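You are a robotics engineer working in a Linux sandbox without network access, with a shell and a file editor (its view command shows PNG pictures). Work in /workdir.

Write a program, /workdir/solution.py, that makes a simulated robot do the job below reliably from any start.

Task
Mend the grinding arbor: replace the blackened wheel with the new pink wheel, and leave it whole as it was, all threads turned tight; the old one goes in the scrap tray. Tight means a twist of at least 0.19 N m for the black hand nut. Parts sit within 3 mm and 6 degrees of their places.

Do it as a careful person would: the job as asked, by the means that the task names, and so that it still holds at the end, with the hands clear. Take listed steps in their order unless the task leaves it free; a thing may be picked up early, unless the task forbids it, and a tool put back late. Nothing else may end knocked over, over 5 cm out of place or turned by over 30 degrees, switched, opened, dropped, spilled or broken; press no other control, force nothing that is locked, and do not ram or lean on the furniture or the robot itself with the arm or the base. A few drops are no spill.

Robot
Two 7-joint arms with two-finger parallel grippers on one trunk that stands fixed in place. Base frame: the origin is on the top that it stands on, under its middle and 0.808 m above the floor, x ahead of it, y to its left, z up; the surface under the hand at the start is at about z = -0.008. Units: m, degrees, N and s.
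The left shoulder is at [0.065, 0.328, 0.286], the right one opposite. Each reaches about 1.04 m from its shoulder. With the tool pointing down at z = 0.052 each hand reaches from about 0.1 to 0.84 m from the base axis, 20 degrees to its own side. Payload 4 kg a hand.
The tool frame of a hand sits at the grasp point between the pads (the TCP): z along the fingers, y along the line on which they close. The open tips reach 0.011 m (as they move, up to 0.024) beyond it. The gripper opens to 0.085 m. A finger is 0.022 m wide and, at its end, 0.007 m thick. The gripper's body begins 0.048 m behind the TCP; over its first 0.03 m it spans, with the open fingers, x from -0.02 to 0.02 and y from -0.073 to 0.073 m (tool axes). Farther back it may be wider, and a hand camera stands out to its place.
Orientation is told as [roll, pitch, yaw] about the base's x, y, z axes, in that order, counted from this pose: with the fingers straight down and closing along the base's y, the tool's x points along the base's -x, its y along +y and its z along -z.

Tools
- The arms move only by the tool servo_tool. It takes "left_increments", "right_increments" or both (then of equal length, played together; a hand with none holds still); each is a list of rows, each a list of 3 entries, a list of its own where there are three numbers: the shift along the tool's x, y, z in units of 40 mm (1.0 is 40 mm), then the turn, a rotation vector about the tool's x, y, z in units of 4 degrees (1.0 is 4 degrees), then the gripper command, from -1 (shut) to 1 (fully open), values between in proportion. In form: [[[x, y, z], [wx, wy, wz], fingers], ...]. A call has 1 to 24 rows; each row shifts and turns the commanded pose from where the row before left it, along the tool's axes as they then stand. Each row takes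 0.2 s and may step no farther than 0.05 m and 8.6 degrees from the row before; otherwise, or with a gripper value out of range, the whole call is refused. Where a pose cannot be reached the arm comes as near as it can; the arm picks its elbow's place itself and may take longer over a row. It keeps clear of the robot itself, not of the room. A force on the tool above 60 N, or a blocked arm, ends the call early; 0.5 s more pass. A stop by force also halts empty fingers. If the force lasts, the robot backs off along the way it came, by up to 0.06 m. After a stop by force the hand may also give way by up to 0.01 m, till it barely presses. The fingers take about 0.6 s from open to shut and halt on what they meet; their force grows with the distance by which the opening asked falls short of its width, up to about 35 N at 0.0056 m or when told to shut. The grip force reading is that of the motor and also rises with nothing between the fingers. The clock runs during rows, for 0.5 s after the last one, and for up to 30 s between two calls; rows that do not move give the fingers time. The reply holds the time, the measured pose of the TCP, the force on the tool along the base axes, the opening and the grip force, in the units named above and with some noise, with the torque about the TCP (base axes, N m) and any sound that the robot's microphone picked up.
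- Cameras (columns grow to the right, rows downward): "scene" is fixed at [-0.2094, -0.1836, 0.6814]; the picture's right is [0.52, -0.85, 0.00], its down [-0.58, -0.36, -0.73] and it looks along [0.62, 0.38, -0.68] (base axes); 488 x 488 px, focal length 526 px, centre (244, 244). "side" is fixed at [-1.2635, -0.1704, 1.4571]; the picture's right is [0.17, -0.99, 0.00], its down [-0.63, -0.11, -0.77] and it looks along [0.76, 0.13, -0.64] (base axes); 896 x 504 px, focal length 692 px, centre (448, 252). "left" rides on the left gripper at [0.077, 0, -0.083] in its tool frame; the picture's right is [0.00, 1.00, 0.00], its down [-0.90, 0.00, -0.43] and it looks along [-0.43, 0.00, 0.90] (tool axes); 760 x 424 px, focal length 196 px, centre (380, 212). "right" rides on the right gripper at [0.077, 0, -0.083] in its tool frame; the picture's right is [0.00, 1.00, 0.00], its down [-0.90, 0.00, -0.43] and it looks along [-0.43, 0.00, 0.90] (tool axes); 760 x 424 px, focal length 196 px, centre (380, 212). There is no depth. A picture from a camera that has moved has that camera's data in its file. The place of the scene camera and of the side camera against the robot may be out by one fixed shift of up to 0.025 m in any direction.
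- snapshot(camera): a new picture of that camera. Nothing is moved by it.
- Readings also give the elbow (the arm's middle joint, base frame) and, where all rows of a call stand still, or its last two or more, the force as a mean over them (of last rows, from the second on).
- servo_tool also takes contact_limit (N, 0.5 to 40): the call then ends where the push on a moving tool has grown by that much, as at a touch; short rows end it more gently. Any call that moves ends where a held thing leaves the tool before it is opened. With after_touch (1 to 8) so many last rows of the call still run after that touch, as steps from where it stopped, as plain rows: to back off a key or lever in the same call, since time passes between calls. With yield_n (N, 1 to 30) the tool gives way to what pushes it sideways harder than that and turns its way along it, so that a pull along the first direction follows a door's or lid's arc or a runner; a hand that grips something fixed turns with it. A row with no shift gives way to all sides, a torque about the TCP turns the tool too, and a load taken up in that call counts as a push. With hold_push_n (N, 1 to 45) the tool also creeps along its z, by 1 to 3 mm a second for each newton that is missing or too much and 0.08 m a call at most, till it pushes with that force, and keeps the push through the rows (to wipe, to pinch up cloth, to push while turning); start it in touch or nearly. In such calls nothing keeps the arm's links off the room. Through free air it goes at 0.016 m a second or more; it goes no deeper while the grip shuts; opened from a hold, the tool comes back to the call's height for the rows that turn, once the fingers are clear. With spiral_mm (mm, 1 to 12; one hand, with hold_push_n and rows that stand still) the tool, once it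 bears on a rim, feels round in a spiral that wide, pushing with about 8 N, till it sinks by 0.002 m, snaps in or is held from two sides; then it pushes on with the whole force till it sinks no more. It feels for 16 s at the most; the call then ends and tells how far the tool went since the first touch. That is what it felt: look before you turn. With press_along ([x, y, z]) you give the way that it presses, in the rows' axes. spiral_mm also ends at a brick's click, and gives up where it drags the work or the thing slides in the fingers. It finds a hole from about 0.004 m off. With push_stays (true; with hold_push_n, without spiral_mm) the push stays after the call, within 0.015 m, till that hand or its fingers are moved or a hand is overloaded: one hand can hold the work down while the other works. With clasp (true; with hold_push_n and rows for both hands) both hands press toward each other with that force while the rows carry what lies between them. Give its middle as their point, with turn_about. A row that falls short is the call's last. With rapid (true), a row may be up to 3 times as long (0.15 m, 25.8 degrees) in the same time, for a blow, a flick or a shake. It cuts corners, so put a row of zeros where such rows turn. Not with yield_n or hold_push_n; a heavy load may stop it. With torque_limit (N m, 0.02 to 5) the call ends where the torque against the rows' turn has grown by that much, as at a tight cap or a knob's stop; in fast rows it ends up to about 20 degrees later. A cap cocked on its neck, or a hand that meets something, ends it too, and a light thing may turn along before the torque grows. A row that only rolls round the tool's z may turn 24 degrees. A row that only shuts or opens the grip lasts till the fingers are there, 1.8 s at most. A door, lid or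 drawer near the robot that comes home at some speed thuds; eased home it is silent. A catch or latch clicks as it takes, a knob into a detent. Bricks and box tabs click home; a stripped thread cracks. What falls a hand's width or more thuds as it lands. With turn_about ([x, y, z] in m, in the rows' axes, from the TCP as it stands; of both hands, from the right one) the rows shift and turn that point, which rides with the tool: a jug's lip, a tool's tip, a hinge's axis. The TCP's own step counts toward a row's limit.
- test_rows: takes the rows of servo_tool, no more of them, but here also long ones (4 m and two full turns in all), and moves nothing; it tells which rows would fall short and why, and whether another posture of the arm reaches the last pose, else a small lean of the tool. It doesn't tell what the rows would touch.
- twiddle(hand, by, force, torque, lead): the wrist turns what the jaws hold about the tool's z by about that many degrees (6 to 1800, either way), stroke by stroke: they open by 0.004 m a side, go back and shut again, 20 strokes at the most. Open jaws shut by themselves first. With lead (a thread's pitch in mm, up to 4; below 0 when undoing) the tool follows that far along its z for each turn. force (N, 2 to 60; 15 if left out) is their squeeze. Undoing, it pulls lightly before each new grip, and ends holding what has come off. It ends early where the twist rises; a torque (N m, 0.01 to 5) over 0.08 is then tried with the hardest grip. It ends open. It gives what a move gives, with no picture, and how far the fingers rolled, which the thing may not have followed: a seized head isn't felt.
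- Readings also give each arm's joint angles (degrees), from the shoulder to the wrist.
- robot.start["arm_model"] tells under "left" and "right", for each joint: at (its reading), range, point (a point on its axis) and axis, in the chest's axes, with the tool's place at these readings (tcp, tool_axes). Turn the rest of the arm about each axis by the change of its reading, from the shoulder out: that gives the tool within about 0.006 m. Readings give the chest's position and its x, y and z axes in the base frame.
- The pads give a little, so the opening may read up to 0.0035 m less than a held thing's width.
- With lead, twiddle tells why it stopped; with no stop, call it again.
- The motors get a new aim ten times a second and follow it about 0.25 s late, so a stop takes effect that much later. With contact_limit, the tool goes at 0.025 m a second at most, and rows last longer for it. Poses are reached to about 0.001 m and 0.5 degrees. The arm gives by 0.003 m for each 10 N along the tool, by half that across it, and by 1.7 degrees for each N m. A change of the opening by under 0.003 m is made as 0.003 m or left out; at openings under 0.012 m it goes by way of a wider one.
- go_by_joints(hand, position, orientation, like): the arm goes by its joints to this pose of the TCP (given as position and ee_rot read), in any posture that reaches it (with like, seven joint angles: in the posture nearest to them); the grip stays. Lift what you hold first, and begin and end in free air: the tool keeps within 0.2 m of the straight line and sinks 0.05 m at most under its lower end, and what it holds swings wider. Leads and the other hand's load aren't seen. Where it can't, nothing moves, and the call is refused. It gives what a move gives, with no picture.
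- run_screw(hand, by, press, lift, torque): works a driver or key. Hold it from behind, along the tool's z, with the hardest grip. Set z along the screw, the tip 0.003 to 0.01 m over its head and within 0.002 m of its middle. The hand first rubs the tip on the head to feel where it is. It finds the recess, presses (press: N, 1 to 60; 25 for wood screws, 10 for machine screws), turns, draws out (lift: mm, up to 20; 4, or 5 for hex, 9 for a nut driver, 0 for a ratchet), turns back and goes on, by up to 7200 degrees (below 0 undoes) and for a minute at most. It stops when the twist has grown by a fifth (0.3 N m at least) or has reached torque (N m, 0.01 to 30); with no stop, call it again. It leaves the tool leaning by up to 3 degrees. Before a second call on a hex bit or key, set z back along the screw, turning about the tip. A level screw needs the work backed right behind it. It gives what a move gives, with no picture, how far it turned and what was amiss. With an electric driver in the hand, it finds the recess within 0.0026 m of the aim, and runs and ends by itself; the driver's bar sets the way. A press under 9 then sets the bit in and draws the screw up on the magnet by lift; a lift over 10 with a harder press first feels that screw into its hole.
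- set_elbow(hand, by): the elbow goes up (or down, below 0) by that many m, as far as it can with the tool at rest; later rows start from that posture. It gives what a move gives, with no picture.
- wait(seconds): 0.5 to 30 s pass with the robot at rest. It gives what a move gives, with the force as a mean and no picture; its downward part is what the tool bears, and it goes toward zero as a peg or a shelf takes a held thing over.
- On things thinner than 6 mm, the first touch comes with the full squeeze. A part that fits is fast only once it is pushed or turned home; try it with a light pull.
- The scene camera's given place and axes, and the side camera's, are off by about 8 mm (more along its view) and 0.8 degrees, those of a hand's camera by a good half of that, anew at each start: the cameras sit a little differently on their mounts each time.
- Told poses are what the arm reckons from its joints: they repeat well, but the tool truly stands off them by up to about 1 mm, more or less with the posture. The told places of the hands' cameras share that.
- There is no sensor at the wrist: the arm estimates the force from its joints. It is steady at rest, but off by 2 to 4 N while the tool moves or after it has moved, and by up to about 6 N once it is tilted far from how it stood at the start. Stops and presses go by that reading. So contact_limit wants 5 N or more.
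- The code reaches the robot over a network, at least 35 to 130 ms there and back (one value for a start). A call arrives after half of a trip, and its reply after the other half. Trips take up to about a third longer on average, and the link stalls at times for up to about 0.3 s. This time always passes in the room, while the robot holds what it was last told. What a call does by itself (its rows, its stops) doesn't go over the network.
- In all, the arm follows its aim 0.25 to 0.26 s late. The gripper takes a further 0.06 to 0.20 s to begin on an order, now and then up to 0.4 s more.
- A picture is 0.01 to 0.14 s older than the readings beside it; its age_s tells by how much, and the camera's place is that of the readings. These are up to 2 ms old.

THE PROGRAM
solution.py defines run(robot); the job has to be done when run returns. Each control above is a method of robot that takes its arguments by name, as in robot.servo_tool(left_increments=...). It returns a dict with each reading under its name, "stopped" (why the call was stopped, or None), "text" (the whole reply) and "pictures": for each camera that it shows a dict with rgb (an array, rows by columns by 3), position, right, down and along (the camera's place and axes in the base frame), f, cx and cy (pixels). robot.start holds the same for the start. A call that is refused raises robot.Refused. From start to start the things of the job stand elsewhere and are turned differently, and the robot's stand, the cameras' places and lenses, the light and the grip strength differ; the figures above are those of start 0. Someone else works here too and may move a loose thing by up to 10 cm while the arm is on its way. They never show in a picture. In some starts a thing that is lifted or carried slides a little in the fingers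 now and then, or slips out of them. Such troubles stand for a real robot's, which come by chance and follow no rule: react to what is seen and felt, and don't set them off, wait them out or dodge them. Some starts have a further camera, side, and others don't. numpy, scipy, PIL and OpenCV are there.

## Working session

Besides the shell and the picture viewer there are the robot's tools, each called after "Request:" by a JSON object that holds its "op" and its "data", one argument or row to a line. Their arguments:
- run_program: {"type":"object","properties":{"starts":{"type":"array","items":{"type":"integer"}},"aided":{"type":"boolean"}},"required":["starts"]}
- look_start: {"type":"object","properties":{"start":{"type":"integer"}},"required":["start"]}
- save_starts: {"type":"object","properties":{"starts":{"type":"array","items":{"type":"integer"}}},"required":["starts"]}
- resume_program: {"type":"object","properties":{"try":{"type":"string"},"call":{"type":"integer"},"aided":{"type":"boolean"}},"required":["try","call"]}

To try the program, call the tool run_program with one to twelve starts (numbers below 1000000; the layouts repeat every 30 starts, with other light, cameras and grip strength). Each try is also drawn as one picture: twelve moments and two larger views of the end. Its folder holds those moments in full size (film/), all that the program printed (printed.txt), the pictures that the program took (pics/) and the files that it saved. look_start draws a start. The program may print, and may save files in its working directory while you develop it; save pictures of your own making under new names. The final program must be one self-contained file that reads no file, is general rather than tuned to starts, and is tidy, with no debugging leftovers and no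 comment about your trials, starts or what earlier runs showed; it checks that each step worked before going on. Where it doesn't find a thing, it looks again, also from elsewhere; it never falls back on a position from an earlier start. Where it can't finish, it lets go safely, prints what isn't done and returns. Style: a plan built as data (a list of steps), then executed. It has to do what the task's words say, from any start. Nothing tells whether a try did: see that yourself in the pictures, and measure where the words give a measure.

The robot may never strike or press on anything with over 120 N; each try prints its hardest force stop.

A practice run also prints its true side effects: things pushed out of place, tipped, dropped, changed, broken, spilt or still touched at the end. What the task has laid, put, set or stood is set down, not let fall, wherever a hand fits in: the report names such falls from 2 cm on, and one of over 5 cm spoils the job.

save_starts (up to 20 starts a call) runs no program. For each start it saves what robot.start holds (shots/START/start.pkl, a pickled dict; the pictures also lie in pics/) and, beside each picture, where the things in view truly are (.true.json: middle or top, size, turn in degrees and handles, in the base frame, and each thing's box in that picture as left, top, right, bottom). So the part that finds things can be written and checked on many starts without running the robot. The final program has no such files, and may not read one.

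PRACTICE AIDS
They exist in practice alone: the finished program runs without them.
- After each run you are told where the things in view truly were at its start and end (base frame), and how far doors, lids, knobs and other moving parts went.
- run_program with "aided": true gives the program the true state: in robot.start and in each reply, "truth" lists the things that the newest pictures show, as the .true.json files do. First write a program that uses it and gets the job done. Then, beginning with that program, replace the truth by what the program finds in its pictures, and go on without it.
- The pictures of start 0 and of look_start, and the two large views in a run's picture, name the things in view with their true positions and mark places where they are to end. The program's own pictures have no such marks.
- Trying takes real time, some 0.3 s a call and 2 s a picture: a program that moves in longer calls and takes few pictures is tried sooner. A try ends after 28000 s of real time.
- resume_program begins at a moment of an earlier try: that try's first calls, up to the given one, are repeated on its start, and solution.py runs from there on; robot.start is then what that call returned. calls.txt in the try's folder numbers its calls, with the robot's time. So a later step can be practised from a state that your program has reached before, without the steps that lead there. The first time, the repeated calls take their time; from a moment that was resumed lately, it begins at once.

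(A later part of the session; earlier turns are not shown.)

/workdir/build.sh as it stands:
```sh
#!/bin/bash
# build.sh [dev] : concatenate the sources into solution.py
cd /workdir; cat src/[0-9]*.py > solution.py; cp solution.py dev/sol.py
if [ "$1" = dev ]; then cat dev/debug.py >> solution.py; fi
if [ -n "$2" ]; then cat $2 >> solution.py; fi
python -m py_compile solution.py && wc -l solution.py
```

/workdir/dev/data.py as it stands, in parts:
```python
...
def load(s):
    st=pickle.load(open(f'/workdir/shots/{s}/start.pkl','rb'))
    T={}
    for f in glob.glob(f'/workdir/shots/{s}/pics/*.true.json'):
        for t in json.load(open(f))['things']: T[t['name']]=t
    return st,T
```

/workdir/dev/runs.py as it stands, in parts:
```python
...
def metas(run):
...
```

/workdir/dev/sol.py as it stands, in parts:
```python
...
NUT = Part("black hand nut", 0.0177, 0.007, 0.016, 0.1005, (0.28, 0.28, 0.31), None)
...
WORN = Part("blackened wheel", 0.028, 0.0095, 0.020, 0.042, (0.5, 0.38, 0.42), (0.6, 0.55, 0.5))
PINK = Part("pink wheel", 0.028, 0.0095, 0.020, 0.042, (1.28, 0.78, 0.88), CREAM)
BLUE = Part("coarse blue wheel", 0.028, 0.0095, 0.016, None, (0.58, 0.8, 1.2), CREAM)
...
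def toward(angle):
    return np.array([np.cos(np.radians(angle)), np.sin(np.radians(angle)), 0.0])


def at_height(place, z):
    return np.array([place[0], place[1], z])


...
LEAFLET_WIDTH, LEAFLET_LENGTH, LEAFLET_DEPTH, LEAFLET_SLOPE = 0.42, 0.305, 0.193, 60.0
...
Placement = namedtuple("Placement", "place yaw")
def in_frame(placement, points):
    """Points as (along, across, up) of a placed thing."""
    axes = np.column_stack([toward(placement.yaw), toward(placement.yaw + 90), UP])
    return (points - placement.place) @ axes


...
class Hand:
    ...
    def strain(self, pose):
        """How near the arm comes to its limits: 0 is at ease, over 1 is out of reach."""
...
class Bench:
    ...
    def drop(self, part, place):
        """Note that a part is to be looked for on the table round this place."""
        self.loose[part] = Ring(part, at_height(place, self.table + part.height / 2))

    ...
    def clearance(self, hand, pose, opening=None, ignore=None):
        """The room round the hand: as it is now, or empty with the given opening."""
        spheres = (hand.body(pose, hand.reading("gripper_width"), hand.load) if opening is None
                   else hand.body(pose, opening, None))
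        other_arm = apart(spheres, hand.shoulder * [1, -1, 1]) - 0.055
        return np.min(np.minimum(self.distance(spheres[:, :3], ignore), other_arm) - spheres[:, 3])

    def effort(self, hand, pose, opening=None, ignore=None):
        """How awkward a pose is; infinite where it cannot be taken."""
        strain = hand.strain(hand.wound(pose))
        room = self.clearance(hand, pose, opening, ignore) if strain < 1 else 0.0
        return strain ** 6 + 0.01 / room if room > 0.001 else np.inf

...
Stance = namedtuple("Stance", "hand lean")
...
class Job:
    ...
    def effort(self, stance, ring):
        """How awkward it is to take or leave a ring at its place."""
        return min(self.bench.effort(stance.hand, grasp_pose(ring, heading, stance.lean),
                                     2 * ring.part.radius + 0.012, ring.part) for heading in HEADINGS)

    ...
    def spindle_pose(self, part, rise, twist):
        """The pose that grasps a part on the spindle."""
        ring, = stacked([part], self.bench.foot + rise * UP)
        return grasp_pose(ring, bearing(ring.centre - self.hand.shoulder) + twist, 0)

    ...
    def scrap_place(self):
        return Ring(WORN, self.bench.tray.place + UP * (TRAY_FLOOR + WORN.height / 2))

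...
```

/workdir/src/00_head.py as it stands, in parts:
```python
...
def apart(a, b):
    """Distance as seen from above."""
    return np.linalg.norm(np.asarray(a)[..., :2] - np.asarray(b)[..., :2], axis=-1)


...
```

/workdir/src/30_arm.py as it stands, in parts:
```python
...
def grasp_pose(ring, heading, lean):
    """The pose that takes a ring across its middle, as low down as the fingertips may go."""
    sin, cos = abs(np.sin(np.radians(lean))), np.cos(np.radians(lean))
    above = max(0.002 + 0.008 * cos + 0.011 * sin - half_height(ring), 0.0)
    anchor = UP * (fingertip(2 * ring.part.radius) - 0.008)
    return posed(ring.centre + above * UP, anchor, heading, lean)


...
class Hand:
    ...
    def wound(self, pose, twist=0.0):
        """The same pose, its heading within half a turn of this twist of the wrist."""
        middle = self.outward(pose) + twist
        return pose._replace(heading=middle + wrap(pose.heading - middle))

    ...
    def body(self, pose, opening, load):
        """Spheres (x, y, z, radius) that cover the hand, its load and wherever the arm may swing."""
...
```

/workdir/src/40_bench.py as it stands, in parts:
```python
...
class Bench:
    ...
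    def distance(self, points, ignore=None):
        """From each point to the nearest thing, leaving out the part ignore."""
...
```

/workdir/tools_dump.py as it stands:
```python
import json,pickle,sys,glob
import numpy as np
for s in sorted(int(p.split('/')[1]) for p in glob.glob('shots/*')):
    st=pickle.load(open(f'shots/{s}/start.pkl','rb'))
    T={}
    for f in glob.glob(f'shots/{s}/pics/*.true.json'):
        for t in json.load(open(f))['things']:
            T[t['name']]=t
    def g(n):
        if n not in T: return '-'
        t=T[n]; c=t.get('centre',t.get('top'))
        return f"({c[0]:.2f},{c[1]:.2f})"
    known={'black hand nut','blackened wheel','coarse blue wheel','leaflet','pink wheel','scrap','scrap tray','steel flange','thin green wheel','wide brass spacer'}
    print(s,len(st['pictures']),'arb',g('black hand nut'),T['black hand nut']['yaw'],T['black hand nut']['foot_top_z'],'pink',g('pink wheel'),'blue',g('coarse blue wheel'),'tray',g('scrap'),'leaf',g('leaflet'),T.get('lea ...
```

```bash
cd /workdir && cat dev/debug.py dev/edit.py dev/runs.py dev/x_drop.py dev/data.py; ls dev; python tools_dump.py
```

```text
# ===== development wrapper =====
import pickle, sys, time, traceback
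np.set_printoptions(suppress=True, linewidth=220, precision=1)
_log = open('log.txt', 'w'); _J = []; _n = [0]; _clock = [0]
def LOG(*a): print(' '.join(' '.join(map(str, a)).split()).replace('[ ', '[').replace('array', ''), file=_log, flush=True)
def _callers():
    names = [f.name for f in traceback.extract_stack() if not f.name.startswith(('_', '<'))]
    names = names[names.index('carry_out') + 1:] if 'carry_out' in names else names[-4:]
    return '/'.join(n for n in names if n not in ('play', 'call', 'take', 'travel'))
class _Robot:
    def __init__(s, r): s.r = r; s.start = r.start; s.Refused = r.Refused
    def __getattr__(s, name):
        def call(**k):
            rep = getattr(s.r, name)(**k); _n[0] += 1
            job = _J[0]; b = job.bench
            if name == 'snapshot':
                cam = k['camera']; h = next((h for h in job.hands if h.side == cam), None)
                T = {t['name']: (t.get('centre', t.get('top')), t.get('tilt'), t.get('yaw')) for t in rep.get('truth') or []}
                meta = dict(n=_n[0], cam=cam, where=_callers(), truth=T, foot=b.foot, table=b.table, stack=[p.name for p in b.stack],
                            loose={p.name: (r.centre, r.axis) for p, r in b.loose.items()}, tray=b.tray and tuple(b.tray), leaflet=b.leaflet and tuple(b.leaflet))
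                if h: meta.update(mount=h.mount, pose=tuple(h.pose), axes=h.axes, width=float(h.reading('gripper_width')), load=h.load and (h.load.part.name, h.load.centre, h.load.axis))
                pickle.dump(meta, open('meta.pkl', 'ab'))
                LOG(_n[0], 'SNAP', cam, _callers())
            elif name == 'test_rows':
                if 'fall short' in rep['text']: LOG(_n[0], 'TEST', rep['text'][:300].replace('\n', ' | '))
            else:
                side = k.get('hand') or next((x for x in ('left', 'right') if x + '_increments' in k), None) or _clock[0]
                _clock[0] = side
                g = lambda key: np.asarray(rep[f'{side}_{key}'], float)
                rel = (g('position') - (b.foot if b.foot is not None else 0)) * 1000
                extra = [l[:160] for l in rep['text'].split('\n') if l and not l.startswith(('left_', 'right_', 'chest', 'clock', 'stops so')) and 'joints allow' not in l]
                extra = [('TOUCH' if 'changed by as much' in l else l) for l in extra]
                LOG(_n[0], f"{rep['clock']:.0f}s", side[0], _callers(), rel, g('ee_rot'), 'F', g('wrist_force'), f"Tz {g('wrist_torque')[2]:.2f} w {g('gripper_width')*1000:.1f} g {g('grasp_force'):.0f}", g('joint angles').round().astype(int), *extra)
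            return rep
        return call
def _spy(owner, name, show=lambda r: r):
    f = owner[name] if isinstance(owner, dict) else getattr(owner, name)
    def _w(*a, **k):
        r = f(*a, **k); LOG('   >', name, show(r)); return r
    owner.__setitem__(name, _w) if isinstance(owner, dict) else setattr(owner, name, _w)
_spy(globals(), 'calibrate', lambda r: (r[0][:3] * 1000, np.degrees(r[0][3:]), r[1] * 1000, float(round(r[2], 2))))
_spy(globals(), 'measure', lambda r: (r[0] * 1000, float(round(r[1], 2))))
_spy(globals(), 'find_tray', lambda r: (float(round(r[0], 2)), r[1] and (r[1][0] * 1000, round(r[1][1]))))
_spy(globals(), 'sightings', lambda r: [((l * 100).astype(int), p * 1000) for l, p in r[:3]])
_spy(Job, 'rise_on_spindle', lambda r: r and round(r * 1000, 2))
_spy(globals(), 'nut_rise', lambda r: r and round(r * 1000, 2)); _spy(Job, 'nut_twist', lambda r: round(r, 2)); _spy(Job, 'chart')
_spy(Job, 'stance_for', lambda r: (r.hand.side, r.lean))
_init = Job.__init__
def _i(s, robot): _J.append(s); _init(s, robot)
Job.__init__ = _i
_co = Job.carry_out
def _c(s, step): LOG('=====', step.words); return _co(s, step)
Job.carry_out = _c
_rec = Job.recover
def _r(s, e): LOG('!!!!! SETBACK', e); return _rec(s, e)
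Job.recover = _r
_run = run
def run(robot):
    t = time.time(); c = time.process_time()
    try: _run(_Robot(robot))
    except Exception: print(traceback.format_exc()[-900:])
    print(f'calls {_n[0]} real {time.time() - t:.0f}s cpu {time.process_time() - c:.0f}s')
def sub(file,*pairs):
    p=f'/workdir/{file}' if '/' in file else __import__('glob').glob(f'/workdir/src/{file}*.py')[0]
    s=open(p).read()
    for a,b in zip(pairs[::2],pairs[1::2]):
        assert s.count(a)==1,(s.count(a),a)
        s=s.replace(a,b)
    open(p,'w').write(s)
def func(file,name,new):
    """replace a def (method or function) by new text"""
    import ast,glob
    p=glob.glob(f'/workdir/src/{file}*.py')[0]; s=open(p).read(); L=s.split('\n')
    n=[x for x in ast.walk(ast.parse(s)) if isinstance(x,ast.FunctionDef) and x.name==name]; assert len(n)==1,(name,len(n))
    new=new.strip('\n').split('\n') if new.strip() else []
    end=n[0].end_lineno
    if not new:
        while end<len(L)-1 and not L[end].strip(): end+=1
    open(p,'w').write('\n'.join(L[:n[0].lineno-1]+new+L[end:]))
import sys,pickle,json,glob,os; sys.path.insert(0,'/workdir/dev')
from sol import *
from PIL import Image
np.set_printoptions(suppress=True,linewidth=200,precision=1)
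PARTS={p.name:p for p in (NUT,FLANGE,GREEN,SPACER,WORN,PINK,BLUE)}
def metas(run):
    out=[]
    with open(f'/workdir/runs/{run}/meta.pkl','rb') as f:
        while True:
            try: m=pickle.load(f); m['run']=run; out.append(m)
            except EOFError: break
    files=sorted((f for f in glob.glob(f'/workdir/runs/{run}/pics/*.png') if not os.path.basename(f).startswith('000_')),key=lambda f:int(os.path.basename(f).split('_')[0]))
    for m,f in zip(out,files): m['file']=f
    if len(files)!=len(out): print('mismatch',run,len(files),len(out))
    return [m for m in out if 'file' in m]
def picture(m):
    p=json.load(open(m['file'][:-4]+'.json')); p['rgb']=np.array(Image.open(m['file']).convert('RGB')); return p
def view(m):
    return View(picture(m),m['mount'] if m.get('mount') is not None else np.zeros(6))
def true(m,part):
    return next((t for n,t in m['truth'].items() if part.name in n),None)
def crop(m,v,c,half=(75,65),z=2,rings=None,text=''):
    p=v.project(c); M=np.array([[z,0,z*(half[0]-p[0])],[0,z,z*(half[1]-p[1])]])
    im=cv2.warpAffine(picture(m)['rgb'],M,(int(2*half[0]*z),int(2*half[1]*z)),flags=cv2.INTER_CUBIC)
    if rings:
        for q in v.project(outline(v,rings)[0][::2]): cv2.circle(im,tuple(np.round(M@np.append(q,1)).astype(int)),1,(255,0,0),-1)
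    cv2.putText(im,text,(2,14),0,0.5,(255,255,0),2); cv2.putText(im,text,(2,14),0,0.5,(0,0,0),1)
    return im
def sheet(tiles,name,n=6):
    tiles=tiles+[np.zeros_like(tiles[0])]*(-len(tiles)%n)
    cv2.imwrite(f'/workdir/pics/{name}.png',np.vstack([np.hstack(tiles[i:i+n]) for i in range(0,len(tiles),n)])[...,::-1])

def _drop_step(job, part):
    rng = np.random.default_rng(int(abs(job.bench.foot[0]) * 1e6) + len(part.name))
    hand, b = job.hand, job.bench
    for k in range(2):
        job.take(part, job.upright)
        off = rng.uniform(0.002, 0.06) if rng.random() < 0.75 else rng.uniform(0.002, 0.008)
        p = job.held_at(SPINDLE_TOP + 0.025); p = p._replace(place=p.place + off * toward(rng.uniform(0, 360)))
        job.go(hand, [p]); hand.set_jaws(FULL_OPENING); job.robot.wait(seconds=2)
        hand.move(raised(hand.pose, 0.05))
        def truth():
            for cam in [hand.side, 'scene']:
                t = [t for t in job.robot.snapshot(camera=cam)['truth'] if part.name in t['name']]
                if t: return t[0]
        t = truth()
        if t is None: print(part.name, 'GONE'); return
        c = np.array(t['centre']); print(part.name, f'off {off*1000:.0f} -> r {apart(c, b.foot)*1000:.0f} z {(c[2]-b.table-part.height/2)*1000:.0f} tilt', t['tilt'])
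        ring = Ring(part, c)
        if apart(c, b.foot) < 0.015 and c[2] > 0.04:
            b.stack.append(part); job.rise_on_spindle(part); continue
        try:
            job.look_at(ring, job.upright, 0.22); v, st = job.look_at(ring, job.upright, 0.05)
            job.go(st.hand, [posed(c, [0, 0, d], h, st.lean) for h in HEADINGS for d in (0.07, 0.11, 0.16)]); st.hand.look()
        except Setback as e: print(e)
        if 5 < t['tilt'] < 175 or c[2] - b.table - part.height / 2 > 0.003 or apart(c, b.foot) < 0.08: return
    if part in b.stack: job.take_off(part)
PLAN[2:] = [Step(_drop_step, p, 'drop ' + p.name) for p in (NUT, FLANGE, GREEN, SPACER, WORN, PINK)]
ATTEMPTS = 2
import json,pickle,glob,numpy as np
def load(s):
    st=pickle.load(open(f'/workdir/shots/{s}/start.pkl','rb'))
    T={}
    for f in glob.glob(f'/workdir/shots/{s}/pics/*.true.json'):
        for t in json.load(open(f))['things']: T[t['name']]=t
    return st,T
data.py
debug.py
edit.py
lib0.py
lib1.py
runs.py
sol.py
t_cal.py
t_coarse.py
t_fl.py
t_hand.py
t_leaf.py
t_mosaic.py
t_rise.py
t_shape.py
t_slide.py
t_small.py
x_drop.py
x_track.py
0 4 arb (0.35,0.15) -133.0 [0.093, 0.109] pink (0.48,0.35) blue (0.58,0.31) tray (0.22,-0.07) leaf (0.50,-0.11) -132.0 set() [-0.21 -0.18  0.68] 196
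1 4 arb (0.54,-0.06) 171.0 [0.095, 0.111] pink (0.66,-0.08) blue - tray (0.26,0.03) leaf (0.49,-0.28) 165.0 set() [1.07 0.23 1.08] 196
2 4 arb (0.58,-0.01) 179.0 [0.097, 0.113] pink (0.83,0.14) blue - tray (0.37,-0.07) leaf (0.66,-0.32) 176.0 set() [1.32 0.15 0.61] 196
3 4 arb (0.49,-0.02) 177.0 [0.093, 0.109] pink (0.84,0.06) blue - tray (0.20,0.02) leaf (0.47,-0.29) -180.0 set() [0.96 0.44 0.79] 196
4 4 arb (0.25,0.09) -75.0 [0.092, 0.108] pink (0.20,0.18) blue (0.23,0.37) tray (0.24,-0.22) leaf (0.54,0.15) -68.0 set() [-0.28  0.38  0.64] 196
5 4 arb (0.51,-0.07) 169.0 [0.099, 0.115] pink (0.63,-0.10) blue - tray (0.33,0.00) leaf (0.44,-0.34) 156.0 set() [1.42 0.08 0.81] 196
6 4 arb (0.28,0.12) -124.0 [0.098, 0.114] pink (0.33,0.28) blue (0.48,0.31) tray (0.19,-0.09) leaf (0.61,0.09) -128.0 set() [-0.77  0.06  0.76] 196
7 4 arb (0.40,0.38) -129.0 [0.094, 0.11] pink (0.53,0.39) blue (0.62,0.55) tray (0.21,0.17) leaf (0.67,0.18) -116.0 set() [0.11 0.9  0.63] 196
8 4 arb (0.54,0.01) 178.0 [0.094, 0.11] pink (0.94,0.10) blue - tray (0.26,0.01) leaf (0.60,-0.29) -173.0 set() [1.03 0.53 0.78] 196
9 4 arb (0.57,-0.03) 178.0 [0.098, 0.114] pink (0.79,0.09) blue - tray (0.36,0.07) leaf (0.51,-0.23) 169.0 set() [1.1  0.28 0.74] 196
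10 4 arb (0.54,-0.04) 173.0 [0.093, 0.109] pink (0.66,0.12) blue - tray (0.30,0.01) leaf (0.47,-0.22) 172.0 set() [0.86 0.33 0.83] 196
11 4 arb (0.51,-0.02) 2.0 [0.096, 0.112] pink (0.35,-0.01) blue (0.24,0.03) tray (0.72,-0.02) leaf (0.60,0.19) 0.0 set() [ 0.03 -0.27  0.67] 196
12 4 arb (0.56,0.01) -177.0 [0.098, 0.114] pink (0.75,-0.03) blue - tray (0.36,-0.05) leaf (0.56,-0.33) -167.0 set() [1.02 0.42 0.6 ] 196
13 4 arb (0.46,0.03) 10.0 [0.092, 0.108] pink (0.28,0.06) blue (0.18,0.04) tray (0.72,-0.03) leaf (0.46,0.29) 26.0 set() [1.29 0.01 1.06] 196
14 4 arb (0.57,-0.08) 170.0 [0.099, 0.115] pink (0.67,0.03) blue - tray (0.34,-0.01) leaf (0.48,-0.26) 162.0 set() [1.39 0.26 0.84] 196
15 4 arb (0.57,-0.03) 177.0 [0.099, 0.115] pink (0.80,0.12) blue - tray (0.27,0.07) leaf - None set() [1.11 0.15 0.9 ] 196
16 4 arb (0.38,-0.06) -13.0 [0.1, 0.116] pink (0.25,-0.02) blue (0.13,0.06) tray (0.60,-0.10) leaf (0.49,0.18) -1.0 set() [ 0.04 -0.44  0.72] 196
17 4 arb (0.43,0.04) 10.0 [0.094, 0.11] pink (0.27,0.06) blue - tray (0.64,0.08) leaf (0.45,0.26) 6.0 set() [ 0.94 -0.22  0.71] 196
18 4 arb (0.28,0.07) -95.0 [0.096, 0.112] pink (0.32,0.21) blue (0.36,0.33) tray (0.13,-0.18) leaf (0.50,-0.03) -81.0 set() [-0.22  0.32  0.8 ] 196
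19 4 arb (0.24,0.10) -80.0 [0.093, 0.109] pink (0.17,0.32) blue (0.25,0.37) tray (0.31,-0.18) leaf (0.50,0.26) -76.0 set() [-0.26  0.57  1.14] 196
20 4 arb (0.28,0.07) -86.0 [0.092, 0.108] pink (0.10,0.23) blue (0.33,0.35) tray (0.17,-0.18) leaf (0.54,0.23) -93.0 set() [-0.27 -0.38  0.84] 196
21 4 arb (0.42,0.06) 12.0 [0.091, 0.107] pink (0.22,-0.04) blue (0.15,0.07) tray (0.63,-0.01) leaf (0.44,0.33) 12.0 set() [ 1.02 -0.2   0.72] 196
22 4 arb (0.25,0.07) -83.0 [0.093, 0.109] pink (0.18,0.18) blue (0.27,0.35) tray (0.23,-0.15) leaf (0.54,0.21) -88.0 set() [-0.09  0.44  0.87] 196
23 4 arb (0.51,-0.01) 179.0 [0.1, 0.116] pink (0.62,0.04) blue - tray (0.25,0.03) leaf (0.53,-0.27) 166.0 set() [0.97 0.11 0.83] 196
24 4 arb (0.54,-0.06) 170.0 [0.098, 0.114] pink (0.68,-0.01) blue (0.80,-0.17) tray (0.28,-0.04) leaf (0.58,-0.28) 170.0 set() [1.09 0.25 0.68] 196
25 4 arb (0.54,-0.04) 170.0 [0.093, 0.109] pink (0.64,0.11) blue - tray (0.37,0.03) leaf (0.45,-0.24) 164.0 set() [1.04 0.26 0.74] 196
26 4 arb (0.24,0.21) -93.0 [0.095, 0.111] pink (0.27,0.32) blue (0.32,0.48) tray (0.18,-0.06) leaf (0.51,0.18) -85.0 set() [-0.2  -0.28  0.74] 196
27 4 arb (0.41,0.01) 1.0 [0.096, 0.112] pink (0.18,-0.18) blue - tray (0.60,0.03) leaf (0.50,0.33) 4.0 set() [-0.29 -0.35  0.63] 196
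28 4 arb (0.27,0.14) -78.0 [0.094, 0.11] pink (0.20,0.23) blue (0.27,0.41) tray (0.31,-0.16) leaf (0.52,0.10) -90.0 set() [-0.6  -1.35  1.42] 196
29 4 arb (0.55,0.08) 7.0 [0.099, 0.115] pink (0.57,-0.07) blue (0.27,0.10) tray (0.80,0.01) leaf (0.51,0.31) 14.0 set() [ 1.26 -0.21  0.66] 196
30 4 arb (0.35,0.15) -133.0 [0.092, 0.108] pink (0.48,0.35) blue (0.58,0.31) tray (0.22,-0.07) leaf (0.50,-0.11) -132.0 set() [0.37 1.83 1.38] 196
31 4 arb (0.54,-0.06) 171.0 [0.093, 0.109] pink (0.66,-0.08) blue - tray (0.26,0.03) leaf (0.49,-0.28) 165.0 set() [1.01 0.13 0.73] 196
32 4 arb (0.58,-0.01) 179.0 [0.094, 0.11] pink (0.83,0.14) blue - tray (0.37,-0.07) leaf (0.66,-0.32) 176.0 set() [1.13 0.39 0.77] 196
33 4 arb (0.49,-0.02) 177.0 [0.091, 0.107] pink (0.84,0.06) blue - tray (0.20,0.02) leaf (0.47,-0.29) -180.0 set() [1.07 0.33 0.76] 196
34 4 arb (0.25,0.09) -75.0 [0.092, 0.108] pink (0.20,0.18) blue (0.23,0.37) tray (0.24,-0.22) leaf (0.54,0.15) -68.0 set() [-0.73  0.39  0.8 ] 196
35 4 arb (0.51,-0.07) 169.0 [0.095, 0.111] pink (0.63,-0.10) blue (0.76,-0.19) tray (0.33,0.00) leaf (0.44,-0.34) 156.0 set() [0.98 0.04 0.79] 196
36 4 arb (0.28,0.12) -124.0 [0.092, 0.108] pink (0.33,0.28) blue (0.48,0.31) tray (0.19,-0.09) leaf (0.61,0.09) -128.0 set() [0.15 0.86 0.66] 196
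37 4 arb (0.40,0.38) -129.0 [0.095, 0.111] pink (0.53,0.39) blue (0.62,0.55) tray (0.21,0.17) leaf (0.67,0.18) -116.0 set() [-0.09 -0.09  0.72] 196
38 4 arb (0.54,0.01) 178.0 [0.097, 0.113] pink (0.94,0.10) blue - tray (0.26,0.01) leaf (0.60,-0.29) -173.0 set() [1.21 0.36 0.71] 196
39 4 arb (0.57,-0.03) 178.0 [0.1, 0.116] pink (0.79,0.09) blue - tray (0.36,0.07) leaf (0.51,-0.23) 169.0 set() [1.14 0.24 0.72] 196
```

```bash
cd /workdir && for s in 6 16 27; do echo "== $s"; cat runs/014_start$s/printed.txt | head -20; done; echo; cut -c1-220 runs/014_start6/log.txt | head -60
```

```text
== 6
While trying to measure the arbor: the right hand cannot look at the black hand nut from all round.
While trying to measure the arbor: the right hand cannot look at the black hand nut from all round.
Not done: measure the arbor; drop black hand nut; drop steel flange; drop thin green wheel; drop brass spacer; drop blackened wheel; drop pink wheel.
calls 48 real 58s cpu 3s
== 16
black hand nut off 20 -> r 140 z 1 tilt 0
While trying to drop black hand nut: the right hand finds no way to its place.
black hand nut off 20 -> r 149 z 11 tilt 90
steel flange off 7 -> r 115 z 1 tilt 0
steel flange GONE
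While trying to drop thin green wheel: the right hand finds no way to its place.
While trying to drop thin green wheel: the right hand finds no way to its place.
Not done: drop thin green wheel; drop brass spacer; drop blackened wheel; drop pink wheel.
calls 270 real 383s cpu 9s
== 27
black hand nut GONE
While trying to drop steel flange: the steel flange slipped out of the fingers.
While trying to drop steel flange: the left hand finds no way to its place.
Not done: drop steel flange; drop thin green wheel; drop brass spacer; drop blackened wheel; drop pink wheel.
calls 176 real 259s cpu 6s

===== find the things on the bench
1 1s r survey/overview/rise [375.7 -20.6 419.6] [0.1 -0.1 0. ] F [-0.1 0.8 -0.5] Tz 0.10 w 85.3 g 0 [40 18 -6 64 2 98 134]
2 2s l survey/overview/rise [424.8 469.4 420.6] [0. 0. 0.1] F [-0.2 -2.1 0.3] Tz -0.18 w 85.3 g 0 [9 12 39 75 -7 96 -151]
3 6s r survey/overview/unfold [359.9 -200.6 420.1] [0.2 0.2 -90.1] F [1.5 1.5 0.8] Tz 0.04 w 85.3 g 0 [28 2 5 84 0 94 67]
4 18s l survey/overview/unfold [359.9 199.8 419.7] [0.1 0.1 90. ] F [1. 0.8 1.1] Tz 0.05 w 85.3 g 0 [20 2 -4 84 0 94 67]
5 19s l survey/overview/look/rest [359.9 200. 419.9] [0.1 0.1 90. ] F [0.9 0.8 1.1] Tz 0.03 w 85.3 g 0 [20 2 -4 84 0 94 67]
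6 SNAP right survey/overview/look
7 20s l survey/overview/look/rest [359.9 200. 419.8] [0.1 0.1 90. ] F [0.9 0.9 1.1] Tz 0.05 w 85.3 g 0 [20 2 -4 84 0 94 67]
8 SNAP left survey/overview/look
9 SNAP scene survey/overview
10 SNAP side survey/overview
> sightings [(([74, 76, 57]), ([281.7, 129.2, 80. ]))]
> sightings [(([79, 88, 91]), ([325.2, 283.5, 10. ]))]
> sightings [(([76, 79, 87]), ([478.5, 314.2, 8. ]))]
> find_tray (0.66, (([198.2, -96.9, 0. ]), 57))
> find_tray (0.34, (([209. , -7.3, 0. ]), 0))
> find_tray (0.51, (([200.4, -91.3, 0. ]), 59))
> find_tray (0.57, (([183.2, -78.9, 0. ]), 143))
> chart []
===== measure the arbor
12 28s l gauge/calibrate_on/go/park/follow [-109.7 510.8 420.6] [-0.4 0.1 -154.8] F [1. -2. 0.7] Tz 0.07 w 85.3 g 0 [-21 1 51 85 -1 94 47]
13 29s r gauge/calibrate_on/go/rise [78.3 -329.4 420. ] [0.1 0.2 -90.1] F [1.4 1.4 0.8] Tz 0.05 w 85.3 g 0 [28 2 5 84 0 94 67]
14 29s r gauge/calibrate_on/go/unfold [78.3 -329.4 420. ] [0.1 0.2 -90.1] F [1.4 1.4 0.8] Tz 0.05 w 85.3 g 0 [28 2 5 84 0 94 67]
15 30s r gauge/calibrate_on/go/rise [78.3 -329.4 420. ] [0.1 0.2 -90.1] F [1.5 1.4 0.6] Tz 0.05 w 85.3 g 0 [28 2 5 84 0 94 67]
16 31s r gauge/calibrate_on/go/unfold [78.3 -329.4 420. ] [0.1 0.2 -90.1] F [1.5 1.3 0.8] Tz 0.05 w 85.3 g 0 [28 2 5 84 0 94 67]
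17 32s r gauge/calibrate_on/go/rise [78.3 -329.4 420. ] [0.1 0.2 -90.1] F [1.5 1.3 0.7] Tz 0.05 w 85.3 g 0 [28 2 5 84 0 94 67]
18 33s r gauge/calibrate_on/go/unfold [78.3 -329.4 420. ] [0.1 0.2 -90.1] F [1.3 1.3 0.8] Tz 0.05 w 85.3 g 0 [28 2 5 84 0 94 67]
19 33s r gauge/calibrate_on/go/rise [78.3 -329.4 420. ] [0.1 0.2 -90.1] F [1.4 1.4 0.7] Tz 0.05 w 85.3 g 0 [28 2 5 84 0 94 67]
20 34s r gauge/calibrate_on/go/unfold [78.3 -329.4 420. ] [0.1 0.2 -90.1] F [1.4 1.6 0.7] Tz 0.04 w 85.3 g 0 [28 2 5 84 0 94 67]
21 35s r gauge/calibrate_on/go/rise [78.3 -329.4 420. ] [0.1 0.2 -90.1] F [1.4 1.4 0.7] Tz 0.05 w 85.3 g 0 [28 2 5 84 0 94 67]
22 36s r gauge/calibrate_on/go/unfold [78.3 -329.4 420. ] [0.1 0.2 -90.1] F [1.4 1.4 0.7] Tz 0.06 w 85.3 g 0 [28 2 5 84 0 94 67]
24 40s r gauge/calibrate_on/go/follow [73.9 18.3 165.8] [-0.1 0.2 14.3] F [0.8 2.1 -0.2] Tz 0.04 w 85.3 g 0 [46 43 -23 72 17 68 124]
25 42s r gauge/calibrate_on/look/rest [73.9 18.3 165.8] [-0.1 0.2 14.3] F [0.9 2.2 -0.2] Tz 0.04 w 85.3 g 0 [46 43 -23 72 17 68 124]
26 SNAP right gauge/calibrate_on/look
27 44s r gauge/calibrate_on/go/rise [62.1 0.1 420.2] [0. 0.2 14.3] F [0.2 -0.9 -2.1] Tz 0.11 w 85.3 g 0 [50 37 -26 36 16 110 129]
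28 48s r gauge/calibrate_on/go/unfold [78.5 -329.7 419.6] [-0.3 0. -90.1] F [1.1 0.1 -0.2] Tz 0.20 w 85.3 g 0 [22 2 -2 84 0 94 67]
!!!!! SETBACK the right hand cannot look at the black hand nut from all round
29 49s r recover/set_jaws [78.6 -329.5 419.8] [-0.2 0. -90. ] F [1.3 0.2 -0.4] Tz 0.20 w 85.3 g 0 [22 2 -2 84 0 94 67]
30 51s r recover/probe [77.8 -329.2 460.2] [0.3 0. -90. ] F [-1.2 -0.1 -0.6] Tz 0.02 w 85.3 g 0 [22 2 -2 76 0 101 67]
31 52s r gauge/calibrate_on/go/rise [77.8 -329.2 459.9] [0.3 0. -90. ] F [-1.4 0.1 -0.6] Tz 0.01 w 85.3 g 0 [22 2 -2 76 0 101 67]
32 53s r gauge/calibrate_on/go/unfold [78.6 -329.3 419.7] [0. -0.1 -90.1] F [-0.1 -0.4 0.8] Tz 0.06 w 85.3 g 0 [21 2 -2 84 0 94 67]
33 54s r gauge/calibrate_on/go/rise [78.7 -329.2 420.2] [0.1 -0.1 -90. ] F [-0.4 -0.1 0.8] Tz 0.06 w 85.3 g 0 [21 2 -2 84 0 94 67]
34 55s r gauge/calibrate_on/go/unfold [78.7 -329.2 420.1] [0.1 -0.1 -90. ] F [-0.3 -0.4 0.8] Tz 0.06 w 85.3 g 0 [21 2 -2 84 0 94 67]
35 56s r gauge/calibrate_on/go/rise [78.7 -329.1 420.1] [0.1 -0.1 -90. ] F [-0.2 -0.3 0.8] Tz 0.06 w 85.3 g 0 [21 2 -2 84 0 94 67]
36 56s r gauge/calibrate_on/go/unfold [78.7 -329.2 420.1] [0.1 -0.1 -90. ] F [-0.1 -0.3 0.8] Tz 0.06 w 85.3 g 0 [21 2 -2 84 0 94 67]
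37 57s r gauge/calibrate_on/go/rise [78.7 -329.1 420.1] [0.1 -0.1 -90. ] F [-0.3 -0.2 0.8] Tz 0.06 w 85.3 g 0 [21 2 -2 84 0 94 67]
38 58s r gauge/calibrate_on/go/unfold [78.7 -329.2 420.1] [0.1 -0.1 -90. ] F [-0.1 -0.3 0.7] Tz 0.06 w 85.3 g 0 [21 2 -2 84 0 94 67]
39 59s r gauge/calibrate_on/go/rise [78.7 -329.1 420.1] [0.1 -0.1 -90. ] F [-0.3 -0.3 0.6] Tz 0.06 w 85.3 g 0 [21 2 -2 84 0 94 67]
40 60s r gauge/calibrate_on/go/unfold [78.7 -329.2 420.1] [0.1 -0.1 -90. ] F [-0.3 -0.3 0.6] Tz 0.06 w 85.3 g 0 [21 2 -2 84 0 94 67]
42 64s r gauge/calibrate_on/go/follow [74.3 19.1 166.8] [0.2 0.2 14.1] F [1.6 1.3 1. ] Tz -0.09 w 85.3 g 0 [46 43 -24 72 17 68 124]
43 65s r gauge/calibrate_on/look/rest [74.2 19.2 167.2] [0.2 0.2 14.1] F [1.6 1.3 0.8] Tz -0.09 w 85.3 g 0 [46 43 -24 72 17 68 124]
44 SNAP right gauge/calibrate_on/look
45 68s r gauge/calibrate_on/go/rise [61.9 0.7 420.9] [0.3 0.2 14.1] F [-0.2 0.6 -1.9] Tz 0.00 w 85.3 g 0 [50 37 -24 36 15 109 129]
46 72s r gauge/calibrate_on/go/unfold [78.2 -329.3 420.1] [0.2 0.2 -90. ] F [-0.1 2.1 -0.1] Tz 0.09 w 85.3 g 0 [22 2 -1 84 0 94 67]
!!!!! SETBACK the right hand cannot look at the black hand nut from all round
47 72s r recover/set_jaws [78.4 -329. 420. ] [0.2 0.1 -89.9] F [0. 2. 0.] Tz 0.09 w 85.3 g 0 [22 2 -1 84 0 94 67]
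48 75s r recover/probe [78. -329.1 460.3] [-0.3 0.1 -89.9] F [-0.6 0.2 -0.4] Tz 0.07 w 85.3 g 0 [22 3 -1 76 0 102 67]
```

```bash
cd /workdir && for s in 16 27; do echo "== $s"; grep -n -B8 -A3 SETBACK runs/014_start$s/log.txt | cut -c1-230 | head -50; done
```

```text
== 16
188-165 273s r pick_up/probe [134.8 -39.9 24.9] [0.2 0. 180. ] F [0. 0.3 -0.5] Tz -0.23 w 53.2 g 0 [39 48 21 94 -23 42 -8]
189-166 274s r pick_up/rest [135.2 -39.4 24.7] [0.2 0. -180. ] F [-0.3 -0.3 -0.5] Tz -0.18 w 53.2 g 0 [40 48 21 94 -23 42 -8]
190-167 276s r pick_up/shut_on/set_jaws [135.3 -39.4 24.7] [0.1 0. -180. ] F [-0.4 -0.4 -0.3] Tz -0.17 w 35.2 g 43 [39 48 21 94 -23 42 -8]
191-168 277s r pick_up/look/rest [135.3 -39.4 24.7] [0.1 0. -180. ] F [-0.4 -0.4 -0.3] Tz -0.17 w 35.2 g 43 [39 48 21 94 -23 42 -8]
192-169 SNAP right pick_up/look
193-170 278s r pick_up/move/follow [134.9 -39.4 55.3] [0.2 0. -180. ] F [0.3 1.2 -3.1] Tz -0.20 w 35.2 g 44 [40 45 22 94 -21 46 -9]
194-171 281s r go/rise [135.1 -40.8 421.7] [0.2 0. -180. ] F [0.7 0.4 -3.2] Tz -0.24 w 35.2 g 44 [40 29 29 49 -14 105 -17]
195-172 286s r go/unfold [-17. -136. 421.4] [0.2 0.1 -90. ] F [1.1 1.8 -2.3] Tz -0.32 w 35.2 g 43 [29 2 6 84 0 94 67]
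196:!!!!! SETBACK the right hand finds no way to its place
197-173 288s r recover/probe [-17.1 -136. 461.8] [-0.3 -0.2 -90. ] F [-0.2 0.5 -2.4] Tz -0.13 w 35.2 g 43 [29 3 6 76 0 102 67]
198-175 292s r go/follow [19.2 -3.8 162.8] [-0.1 -0.1 -90.1] F [-0.4 0.7 -1.8] Tz -0.13 w 35.2 g 44 [33 26 -6 103 4 52 49]
199-176 293s r set_jaws [19.3 -3.7 162.9] [-0.1 -0.1 -90.1] F [-0.3 0.7 -1.1] Tz -0.14 w 85.2 g 0 [33 26 -6 103 4 52 49] heard: thud
--
275-253 385s r lift_off/reach_round/go/follow [0.1 0.5 159.7] [0. 0. -139.8] F [0.6 1. -0.1] Tz -0.12 w 67.9 g 0 [33 25 -9 105 5 50 -5]
276-254 386s r lift_off/reach_round/move/follow [-0. 0.6 149.5] [0. 0. -139.8] F [0.7 0.5 -0.6] Tz -0.06 w 67.9 g 0 [33 26 -9 106 5 48 -5]
277-255 389s r lift_off/reach_round/probe [0.3 0.7 102.3] [0. 0. -140.3] F [0.7 0.4 -0.3] Tz -0.25 w 67.9 g 0 [34 31 -8 109 6 41 -6]
278-256 390s r lift_off/reach_round/move/follow [0.4 0.9 99.3] [0.1 0. -140.3] F [0.3 1.2 0.2] Tz -0.18 w 67.9 g 0 [34 31 -8 110 7 40 -6]
279-257 391s r lift_off/grip_on_spindle/shut_on/set_jaws [0.5 0.7 99.6] [0.1 0. -139.8] F [1.4 1.3 0.1] Tz -0.24 w 55.6 g 44 [34 31 -8 110 7 40 -6]
280-258 395s r lift_off/draw_up/probe [0.4 0.4 156.8] [0.1 0. -139.9] F [-0.5 0.1 -2. ] Tz -0.27 w 55.6 g 44 [33 25 -9 106 5 50 -5]
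281-259 398s r go/rise [0.2 -0.9 421.1] [0.1 0. -139.8] F [-0.3 1.1 -1.8] Tz -0.18 w 55.6 g 44 [32 14 -11 69 3 96 -2]
282-260 403s r go/unfold [-17. -136.9 421.1] [0. 0. -90.1] F [-0.1 1.3 -1.3] Tz -0.22 w 55.6 g 44 [18 2 -5 84 0 94 67]
283:!!!!! SETBACK the right hand finds no way to its place
284-261 405s r recover/probe [-17. -135.6 461.8] [0. 0. -90.1] F [-0.6 -0.1 -2.9] Tz -0.15 w 55.6 g 43 [18 3 -6 76 0 102 66]
285-262 406s r go/rise [-17. -135.6 461.6] [0. 0. -90.1] F [-0.7 -0.2 -2.9] Tz -0.15 w 55.6 g 44 [18 3 -6 76 0 102 66]
286-263 407s r go/unfold [-17.6 -136.2 421. ] [0. 0. -90.1] F [0.2 1.3 -1.7] Tz -0.30 w 55.6 g 44 [18 2 -6 84 0 94 66]
287:!!!!! SETBACK the right hand finds no way to its place
288-264 410s r recover/probe [-17.5 -136.2 461.3] [0. 0. -90.1] F [0.6 1.2 -2.7] Tz -0.38 w 55.6 g 43 [18 3 -6 76 0 102 66]
289-266 414s r follow [60.9 -118.7 67.7] [-0.2 -0.1 -119.9] F [0. 0.8 -1.2] Tz -0.22 w 55.6 g 43 [23 33 2 113 -2 34 41]
290-267 415s r move/follow [60.2 -119.3 61.2] [-0.2 -0.1 -119.9] F [-0.1 0.8 -0.5] Tz -0.18 w 55.6 g 44 [22 34 2 113 -2 33 41]
== 27
166-145 231s l lift_off/reach_round/set_jaws [-0.3 -0.5 170.8] [0. 0. -163.3] F [-0.4 -0.1 -1.6] Tz 0.16 w 54.4 g 0 [51 30 12 94 -7 57 -53]
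167-147 235s l lift_off/reach_round/go/follow [0.4 0.5 161.6] [0. -0.1 136.8] F [-2.1 1.6 -0.7] Tz 0.06 w 54.4 g 0 [40 31 -4 94 2 55 -2]
168-148 235s l lift_off/reach_round/move/follow [-0.1 0. 152. ] [0. -0.1 136.8] F [-1.6 1.2 -0.4] Tz 0.18 w 54.4 g 0 [40 32 -4 95 3 54 -2]
169-149 238s l lift_off/reach_round/probe [0.3 0.2 115.7] [0. -0.1 136.8] F [-0.8 0.3 -1.2] Tz 0.06 w 54.4 g 0 [40 35 -4 97 3 48 -2]
170-150 239s l lift_off/reach_round/move/follow [0.3 0.4 112.5] [0. -0.1 136.8] F [-1. 1.1 -0.9] Tz 0.13 w 54.4 g 0 [40 36 -4 97 3 48 -2]
171-151 240s l lift_off/grip_on_spindle/shut_on/set_jaws [0.2 0.5 112.4] [0. 0. 136.8] F [-1.2 0.5 -1.2] Tz 0.11 w 41.9 g 36 [40 36 -4 97 3 47 -2]
172-152 243s l lift_off/draw_up/probe [-0.4 0.3 159.5] [0. 0. 136.8] F [-2.6 0. -2. ] Tz -0.28 w 41.9 g 36 [40 31 -4 94 3 54 -2]
173-153 245s l go/rise [-0.6 0.8 401. ] [0.1 0.3 136.8] F [-0.1 -0.4 -1.7] Tz 0.05 w 0.0 g 23 [40 22 -5 62 2 95 -1] heard: thud stopped in row 8 (left hand): the held thing left the tool; the commanded pose is now the measured one
174:!!!!! SETBACK the steel flange slipped out of the fingers
175-154 247s l recover/set_jaws [-0.7 0.6 401.5] [0.1 0.3 136.8] F [0.1 0.2 -3. ] Tz 0.06 w 85.1 g 0 [40 22 -5 62 2 95 -1]
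176-155 249s l recover/probe [-1. 1. 441.1] [0.1 0.3 136.7] F [-0.5 0.5 -0.7] Tz -0.08 w 85.1 g 0 [40 23 -5 54 2 103 -1]
177-157 252s l lift_off/rise_on_spindle/go/follow [0.4 0.6 170. ] [0. 0.1 136.8] F [0. 0.5 -1.9] Tz -0.06 w 85.1 g 0 [39 31 -6 93 4 56 -3]
--
182-162 257s l lift_off/reach_round/go/follow [0.5 0.4 162.3] [0. 0.1 136.8] F [-1.3 -2. 0.3] Tz 0.02 w 54.4 g 0 [39 31 -6 94 4 55 -3]
183-163 258s l lift_off/reach_round/move/follow [-0.2 -0.1 152.3] [0. 0.1 136.8] F [-1.1 0.7 -0.2] Tz 0.08 w 54.4 g 0 [39 32 -6 95 4 53 -3]
184-164 260s l lift_off/reach_round/probe [-0.1 0.1 116.5] [0. 0.1 136.8] F [-1. -0.6 -0.2] Tz 0.26 w 54.4 g 0 [40 35 -5 97 4 48 -4]
185-165 261s l lift_off/reach_round/move/follow [0.2 -0.1 111.8] [0. 0.1 136.8] F [-0.7 1.4 -3. ] Tz 0.18 w 54.4 g 0 [40 36 -5 97 4 47 -4]
186-166 263s l lift_off/grip_on_spindle/shut_on/set_jaws [0.2 0. 111.7] [0.1 0.1 136.9] F [-0.3 0.6 -2.2] Tz 0.17 w 41.6 g 37 [39 36 -5 97 4 47 -4]
187-167 266s l lift_off/draw_up/probe [0.1 -0.3 159. ] [-0.1 -0.3 136.8] F [-1.6 1. -3.5] Tz -0.09 w 41.6 g 37 [39 32 -6 94 4 55 -3]
188-168 268s l go/rise [0.1 -0.7 425.1] [-0.1 -0.4 136.8] F [-2.4 4.3 -2.2] Tz 0.03 w 41.6 g 37 [40 24 -7 56 3 101 -2]
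189-169 272s l go/unfold [-45.4 194.3 425.8] [-0.1 0. 90.1] F [-0.7 -0.9 0.3] Tz -0.01 w 41.6 g 36 [22 2 -2 84 0 94 66]
190:!!!!! SETBACK the left hand finds no way to its place
191-170 274s l recover/probe [-45.7 194.2 465.8] [-0.1 0. 90.1] F [-0.5 0.7 -3.2] Tz -0.22 w 41.6 g 37 [22 3 -2 76 0 102 66]
192-172 279s l follow [57.6 -120.4 68.1] [0. 0.2 89.7] F [-0.1 -0.8 -4.1] Tz -0.16 w 41.6 g 37 [45 53 -6 70 5 57 39]
193-173 280s l move/follow [58.9 -120.1 61.4] [0. 0.2 89.7] F [0.6 -0.3 -2.3] Tz 0.00 w 41.6 g 37 [45 54 -6 70 5 57 39]
```

```bash
cd /workdir && ./build.sh && cat > dev/plan_check.py <<'EOF'
import sys; sys.path.insert(0,'/workdir/dev')
from sol import *
from data import load
np.set_printoptions(suppress=True,linewidth=200,precision=3)
class R: pass
def setup(s):
    st,T=load(s); r=R(); r.start=st; job=Job(r); b=job.bench
    g=lambda n: next((t for k,t in T.items() if n in k),None)
    nut=g('hand nut'); c=np.array(nut['centre']); b.table=c[2]-0.1085; b.foot=at_height(c,b.table)
    for p in (PINK,BLUE):
        t=g(p.name)
        if t: b.drop(p,t['centre'])
    t=g('tray'); b.tray=Placement(at_height(t.get('centre',t.get('top')),b.table),t['yaw'])
    t=g('leaflet')
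    if t:
        c=np.array(t.get('centre',t.get('top'))); b.leaflet=Placement(at_height(c-toward(t['yaw']+90)*LEAFLET_DEPTH/2,b.table),t['yaw'])
    return job
if __name__=='__main__':
  for s in range(30):
    job=setup(s); b=job.bench; out=[]
    for h in job.hands:
        job.hand=h
        cl=[b.clearance(h,job.spindle_pose(p,0,tw),0.06,p) for p in (NUT,WORN) for tw in (-150,-120,-60,0,60,120,150)]
        stn=max(h.strain(job.spindle_pose(p,r,0)) for p,r in ((NUT,0.05),(WORN,0)))
        out.append(f"{h.side[0]} room {min(cl)*1000:4.0f} strain {stn:.2f} pink {job.effort(Stance(h,0),b.loose[PINK]):.2f} tray {job.effort(Stance(h,0),job.scrap_place()):.2f}")
    print(s,b.foot[:2],b.leaflet and in_frame(b.leaflet,b.foot)[:2],' | '.join(out))
EOF
python dev/plan_check.py; python - <<'EOF'
import sys; sys.path.insert(0,'/workdir/dev')
from runs import *
m=metas('014_start6')[-1]; print(m['leaflet'],m['truth'])
from plan_check import *
print(setup(6).bench.leaflet)
EOF
```

```text
1512 solution.py
0 [0.35  0.151] [-0.098 -0.189] r room    0 strain 0.59 pink inf tray inf | l room   28 strain 0.64 pink 0.15 tray inf
1 [ 0.538 -0.055] [ 0.011 -0.134] r room   28 strain 0.58 pink 0.79 tray inf | l room   28 strain 0.66 pink inf tray inf
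2 [ 0.577 -0.01 ] [ 0.105 -0.208] r room   28 strain 0.65 pink inf tray 0.79 | l room   28 strain 0.68 pink inf tray 0.88
(array([0.5, 0.2, 0. ]), 235) {'pink wheel': ([0.326, 0.281, 0.007], 0, 127.0), 'wide brass spacer': ([0.28, 0.123, 0.066], 0, -124.0), 'thin green wheel': ([0.28, 0.123, 0.079], 0, -124.0), 'steel flange': ([0.28, 0.123, 0.091], 0, -124.0), 'black hand nut': ([0.28, 0.123, 0.106], 0, -124.0), 'blackened wheel': ([0.28, 0.123, 0.049], 0, -124.0), 'scrap': ([0.194, -0.089, 0.001], None, -123.0), 'coarse blue wheel': ([0.482, 0.312, 0.005], 0, -124.0), 'leaflet': ([0.607, 0.09, 0.13], 0, -128.0), 'scrap tray': ([0.194, -0.089, 0.012], 0, -123.0)}
Placement(place=array([ 0.531,  0.149, -0.003]), yaw=-128.0)Traceback (most recent call last):
  File "/workdir/dev/plan_check.py", line 20, in <module>
    job=setup(s); b=job.bench; out=[]
  File "/workdir/dev/plan_check.py", line 13, in setup
    t=g('tray'); b.tray=Placement(at_height(t.get('centre',t.get('top')),b.table),t['yaw'])
                                            ^^^^^
AttributeError: 'NoneType' object has no attribute 'get'
```

```bash
cd /workdir && python - <<'EOF'
import sys; sys.path.insert(0,'/workdir/dev')
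from plan_check import *
for s in (0,3,15):
    st,T=load(s); print(s,{k:(t.get('centre',t.get('top')),t.get('yaw')) for k,t in T.items()})
def why(job,h,pose,opening,ignore):
    b=job.bench; S=h.body(pose,opening,None)
    oa=apart(S,h.shoulder*[1,-1,1])-0.055-S[:,3]; d=b.distance(S[:,:3],ignore)-S[:,3]
    return f"strain {h.strain(h.wound(pose)):.2f} other {oa.min()*1000:.0f}@{oa.argmin()} things {d.min()*1000:.0f}@{d.argmin()} {S[d.argmin()]}"
job=setup(0)
for h in job.hands:
    job.hand=h
    for hd in range(0,360,60): print(h.side,hd,why(job,h,grasp_pose(job.scrap_place(),hd,0),0.068,WORN))
job=setup(6)
for h in job.hands:
    job.hand=h
    for tw in range(-120,121,60): print(h.side,tw,why(job,h,job.spindle_pose(NUT,0,tw),0.068,NUT))
EOF
```

```text
0 {'pink wheel': ([0.479, 0.352, 0.002], 48.0), 'thin green wheel': ([0.35, 0.151, 0.074], -133.0), 'steel flange': ([0.35, 0.151, 0.086], -133.0), 'black hand nut': ([0.35, 0.151, 0.101], -133.0), 'blackened wheel': ([0.35, 0.151, 0.044], -133.0), 'scrap': ([0.219, -0.072, -0.004], -136.0), 'leaflet': ([0.496, -0.113, 0.125], -132.0), 'coarse blue wheel': ([0.577, 0.309, 0.0], -133.0), 'scrap tray': ([0.219, -0.072, 0.007], -136.0)}
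3 {'pink wheel': ([0.836, 0.056, 0.003], 132.0), 'wide brass spacer': ([0.492, -0.017, 0.062], 177.0), 'thin green wheel': ([0.492, -0.017, 0.075], 177.0), 'steel flange': ([0.492, -0.017, 0.087], 177.0), 'black hand nut': ([0.492, -0.017, 0.101], 177.0), 'blackened wheel': ([0.492, -0.017, 0.045], 177.0), 'scrap': ([0.204, 0.024, -0.003], 180.0), 'leaflet': ([0.471, -0.288, 0.125], -180.0)}
15 {'pink wheel': ([0.798, 0.119, 0.008], 77.0), 'thin green wheel': ([0.57, -0.027, 0.08], 177.0), 'steel flange': ([0.57, -0.027, 0.092], 177.0), 'black hand nut': ([0.57, -0.027, 0.107], 177.0), 'blackened wheel': ([0.57, -0.027, 0.05], 177.0), 'scrap': ([0.272, 0.069, 0.002], 177.0), 'scrap tray': ([0.272, 0.069, 0.013], 177.0)}
right 0 strain 0.83 other 204@27 things -55@27 [-0.036  0.031  0.48   0.055]
right 60 strain 0.83 other 204@27 things -55@27 [-0.036  0.031  0.48   0.055]
right 120 strain 0.83 other 204@27 things -55@27 [-0.036  0.031  0.48   0.055]
right 180 strain 0.83 other 204@27 things -55@27 [-0.036  0.031  0.48   0.055]
right 240 strain 1.06 other 204@27 things -55@27 [-0.036  0.031  0.48   0.055]
right 300 strain 0.83 other 204@27 things -55@27 [-0.036  0.031  0.48   0.055]
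left 0 strain 0.46 other 169@19 things -35@25 [-0.064 -0.033  0.459  0.055]
left 60 strain 0.76 other 169@19 things -35@25 [-0.064 -0.033  0.459  0.055]
left 120 strain 1.02 other 169@19 things -35@25 [-0.064 -0.033  0.459  0.055]
left 180 strain 0.66 other 169@19 things -35@25 [-0.064 -0.033  0.459  0.055]
left 240 strain 0.46 other 135@14 things -35@25 [-0.064 -0.033  0.459  0.055]
left 300 strain 0.46 other 169@19 things -35@25 [-0.064 -0.033  0.459  0.055]
right -120 strain 0.71 other 160@21 things -55@27 [-0.011  0.024  0.502  0.055]
right -60 strain 0.47 other 160@21 things -55@27 [-0.011  0.024  0.502  0.055]
right 0 strain 0.47 other 160@21 things -55@27 [-0.011  0.024  0.502  0.055]
right 60 strain 0.47 other 137@14 things -55@27 [-0.011  0.024  0.502  0.055]
right 120 strain 0.71 other 160@21 things -55@27 [-0.011  0.024  0.502  0.055]
left -120 strain 0.71 other 229@25 things -55@25 [0.013 0.006 0.55  0.055]
left -60 strain 0.70 other 229@25 things -55@25 [0.013 0.006 0.55  0.055]
left 0 strain 0.70 other 229@25 things -55@25 [0.013 0.006 0.55  0.055]
left 60 strain 0.70 other 229@25 things -55@25 [0.013 0.006 0.55  0.055]
left 120 strain 0.71 other 229@25 things -55@25 [0.013 0.006 0.55  0.055]
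```

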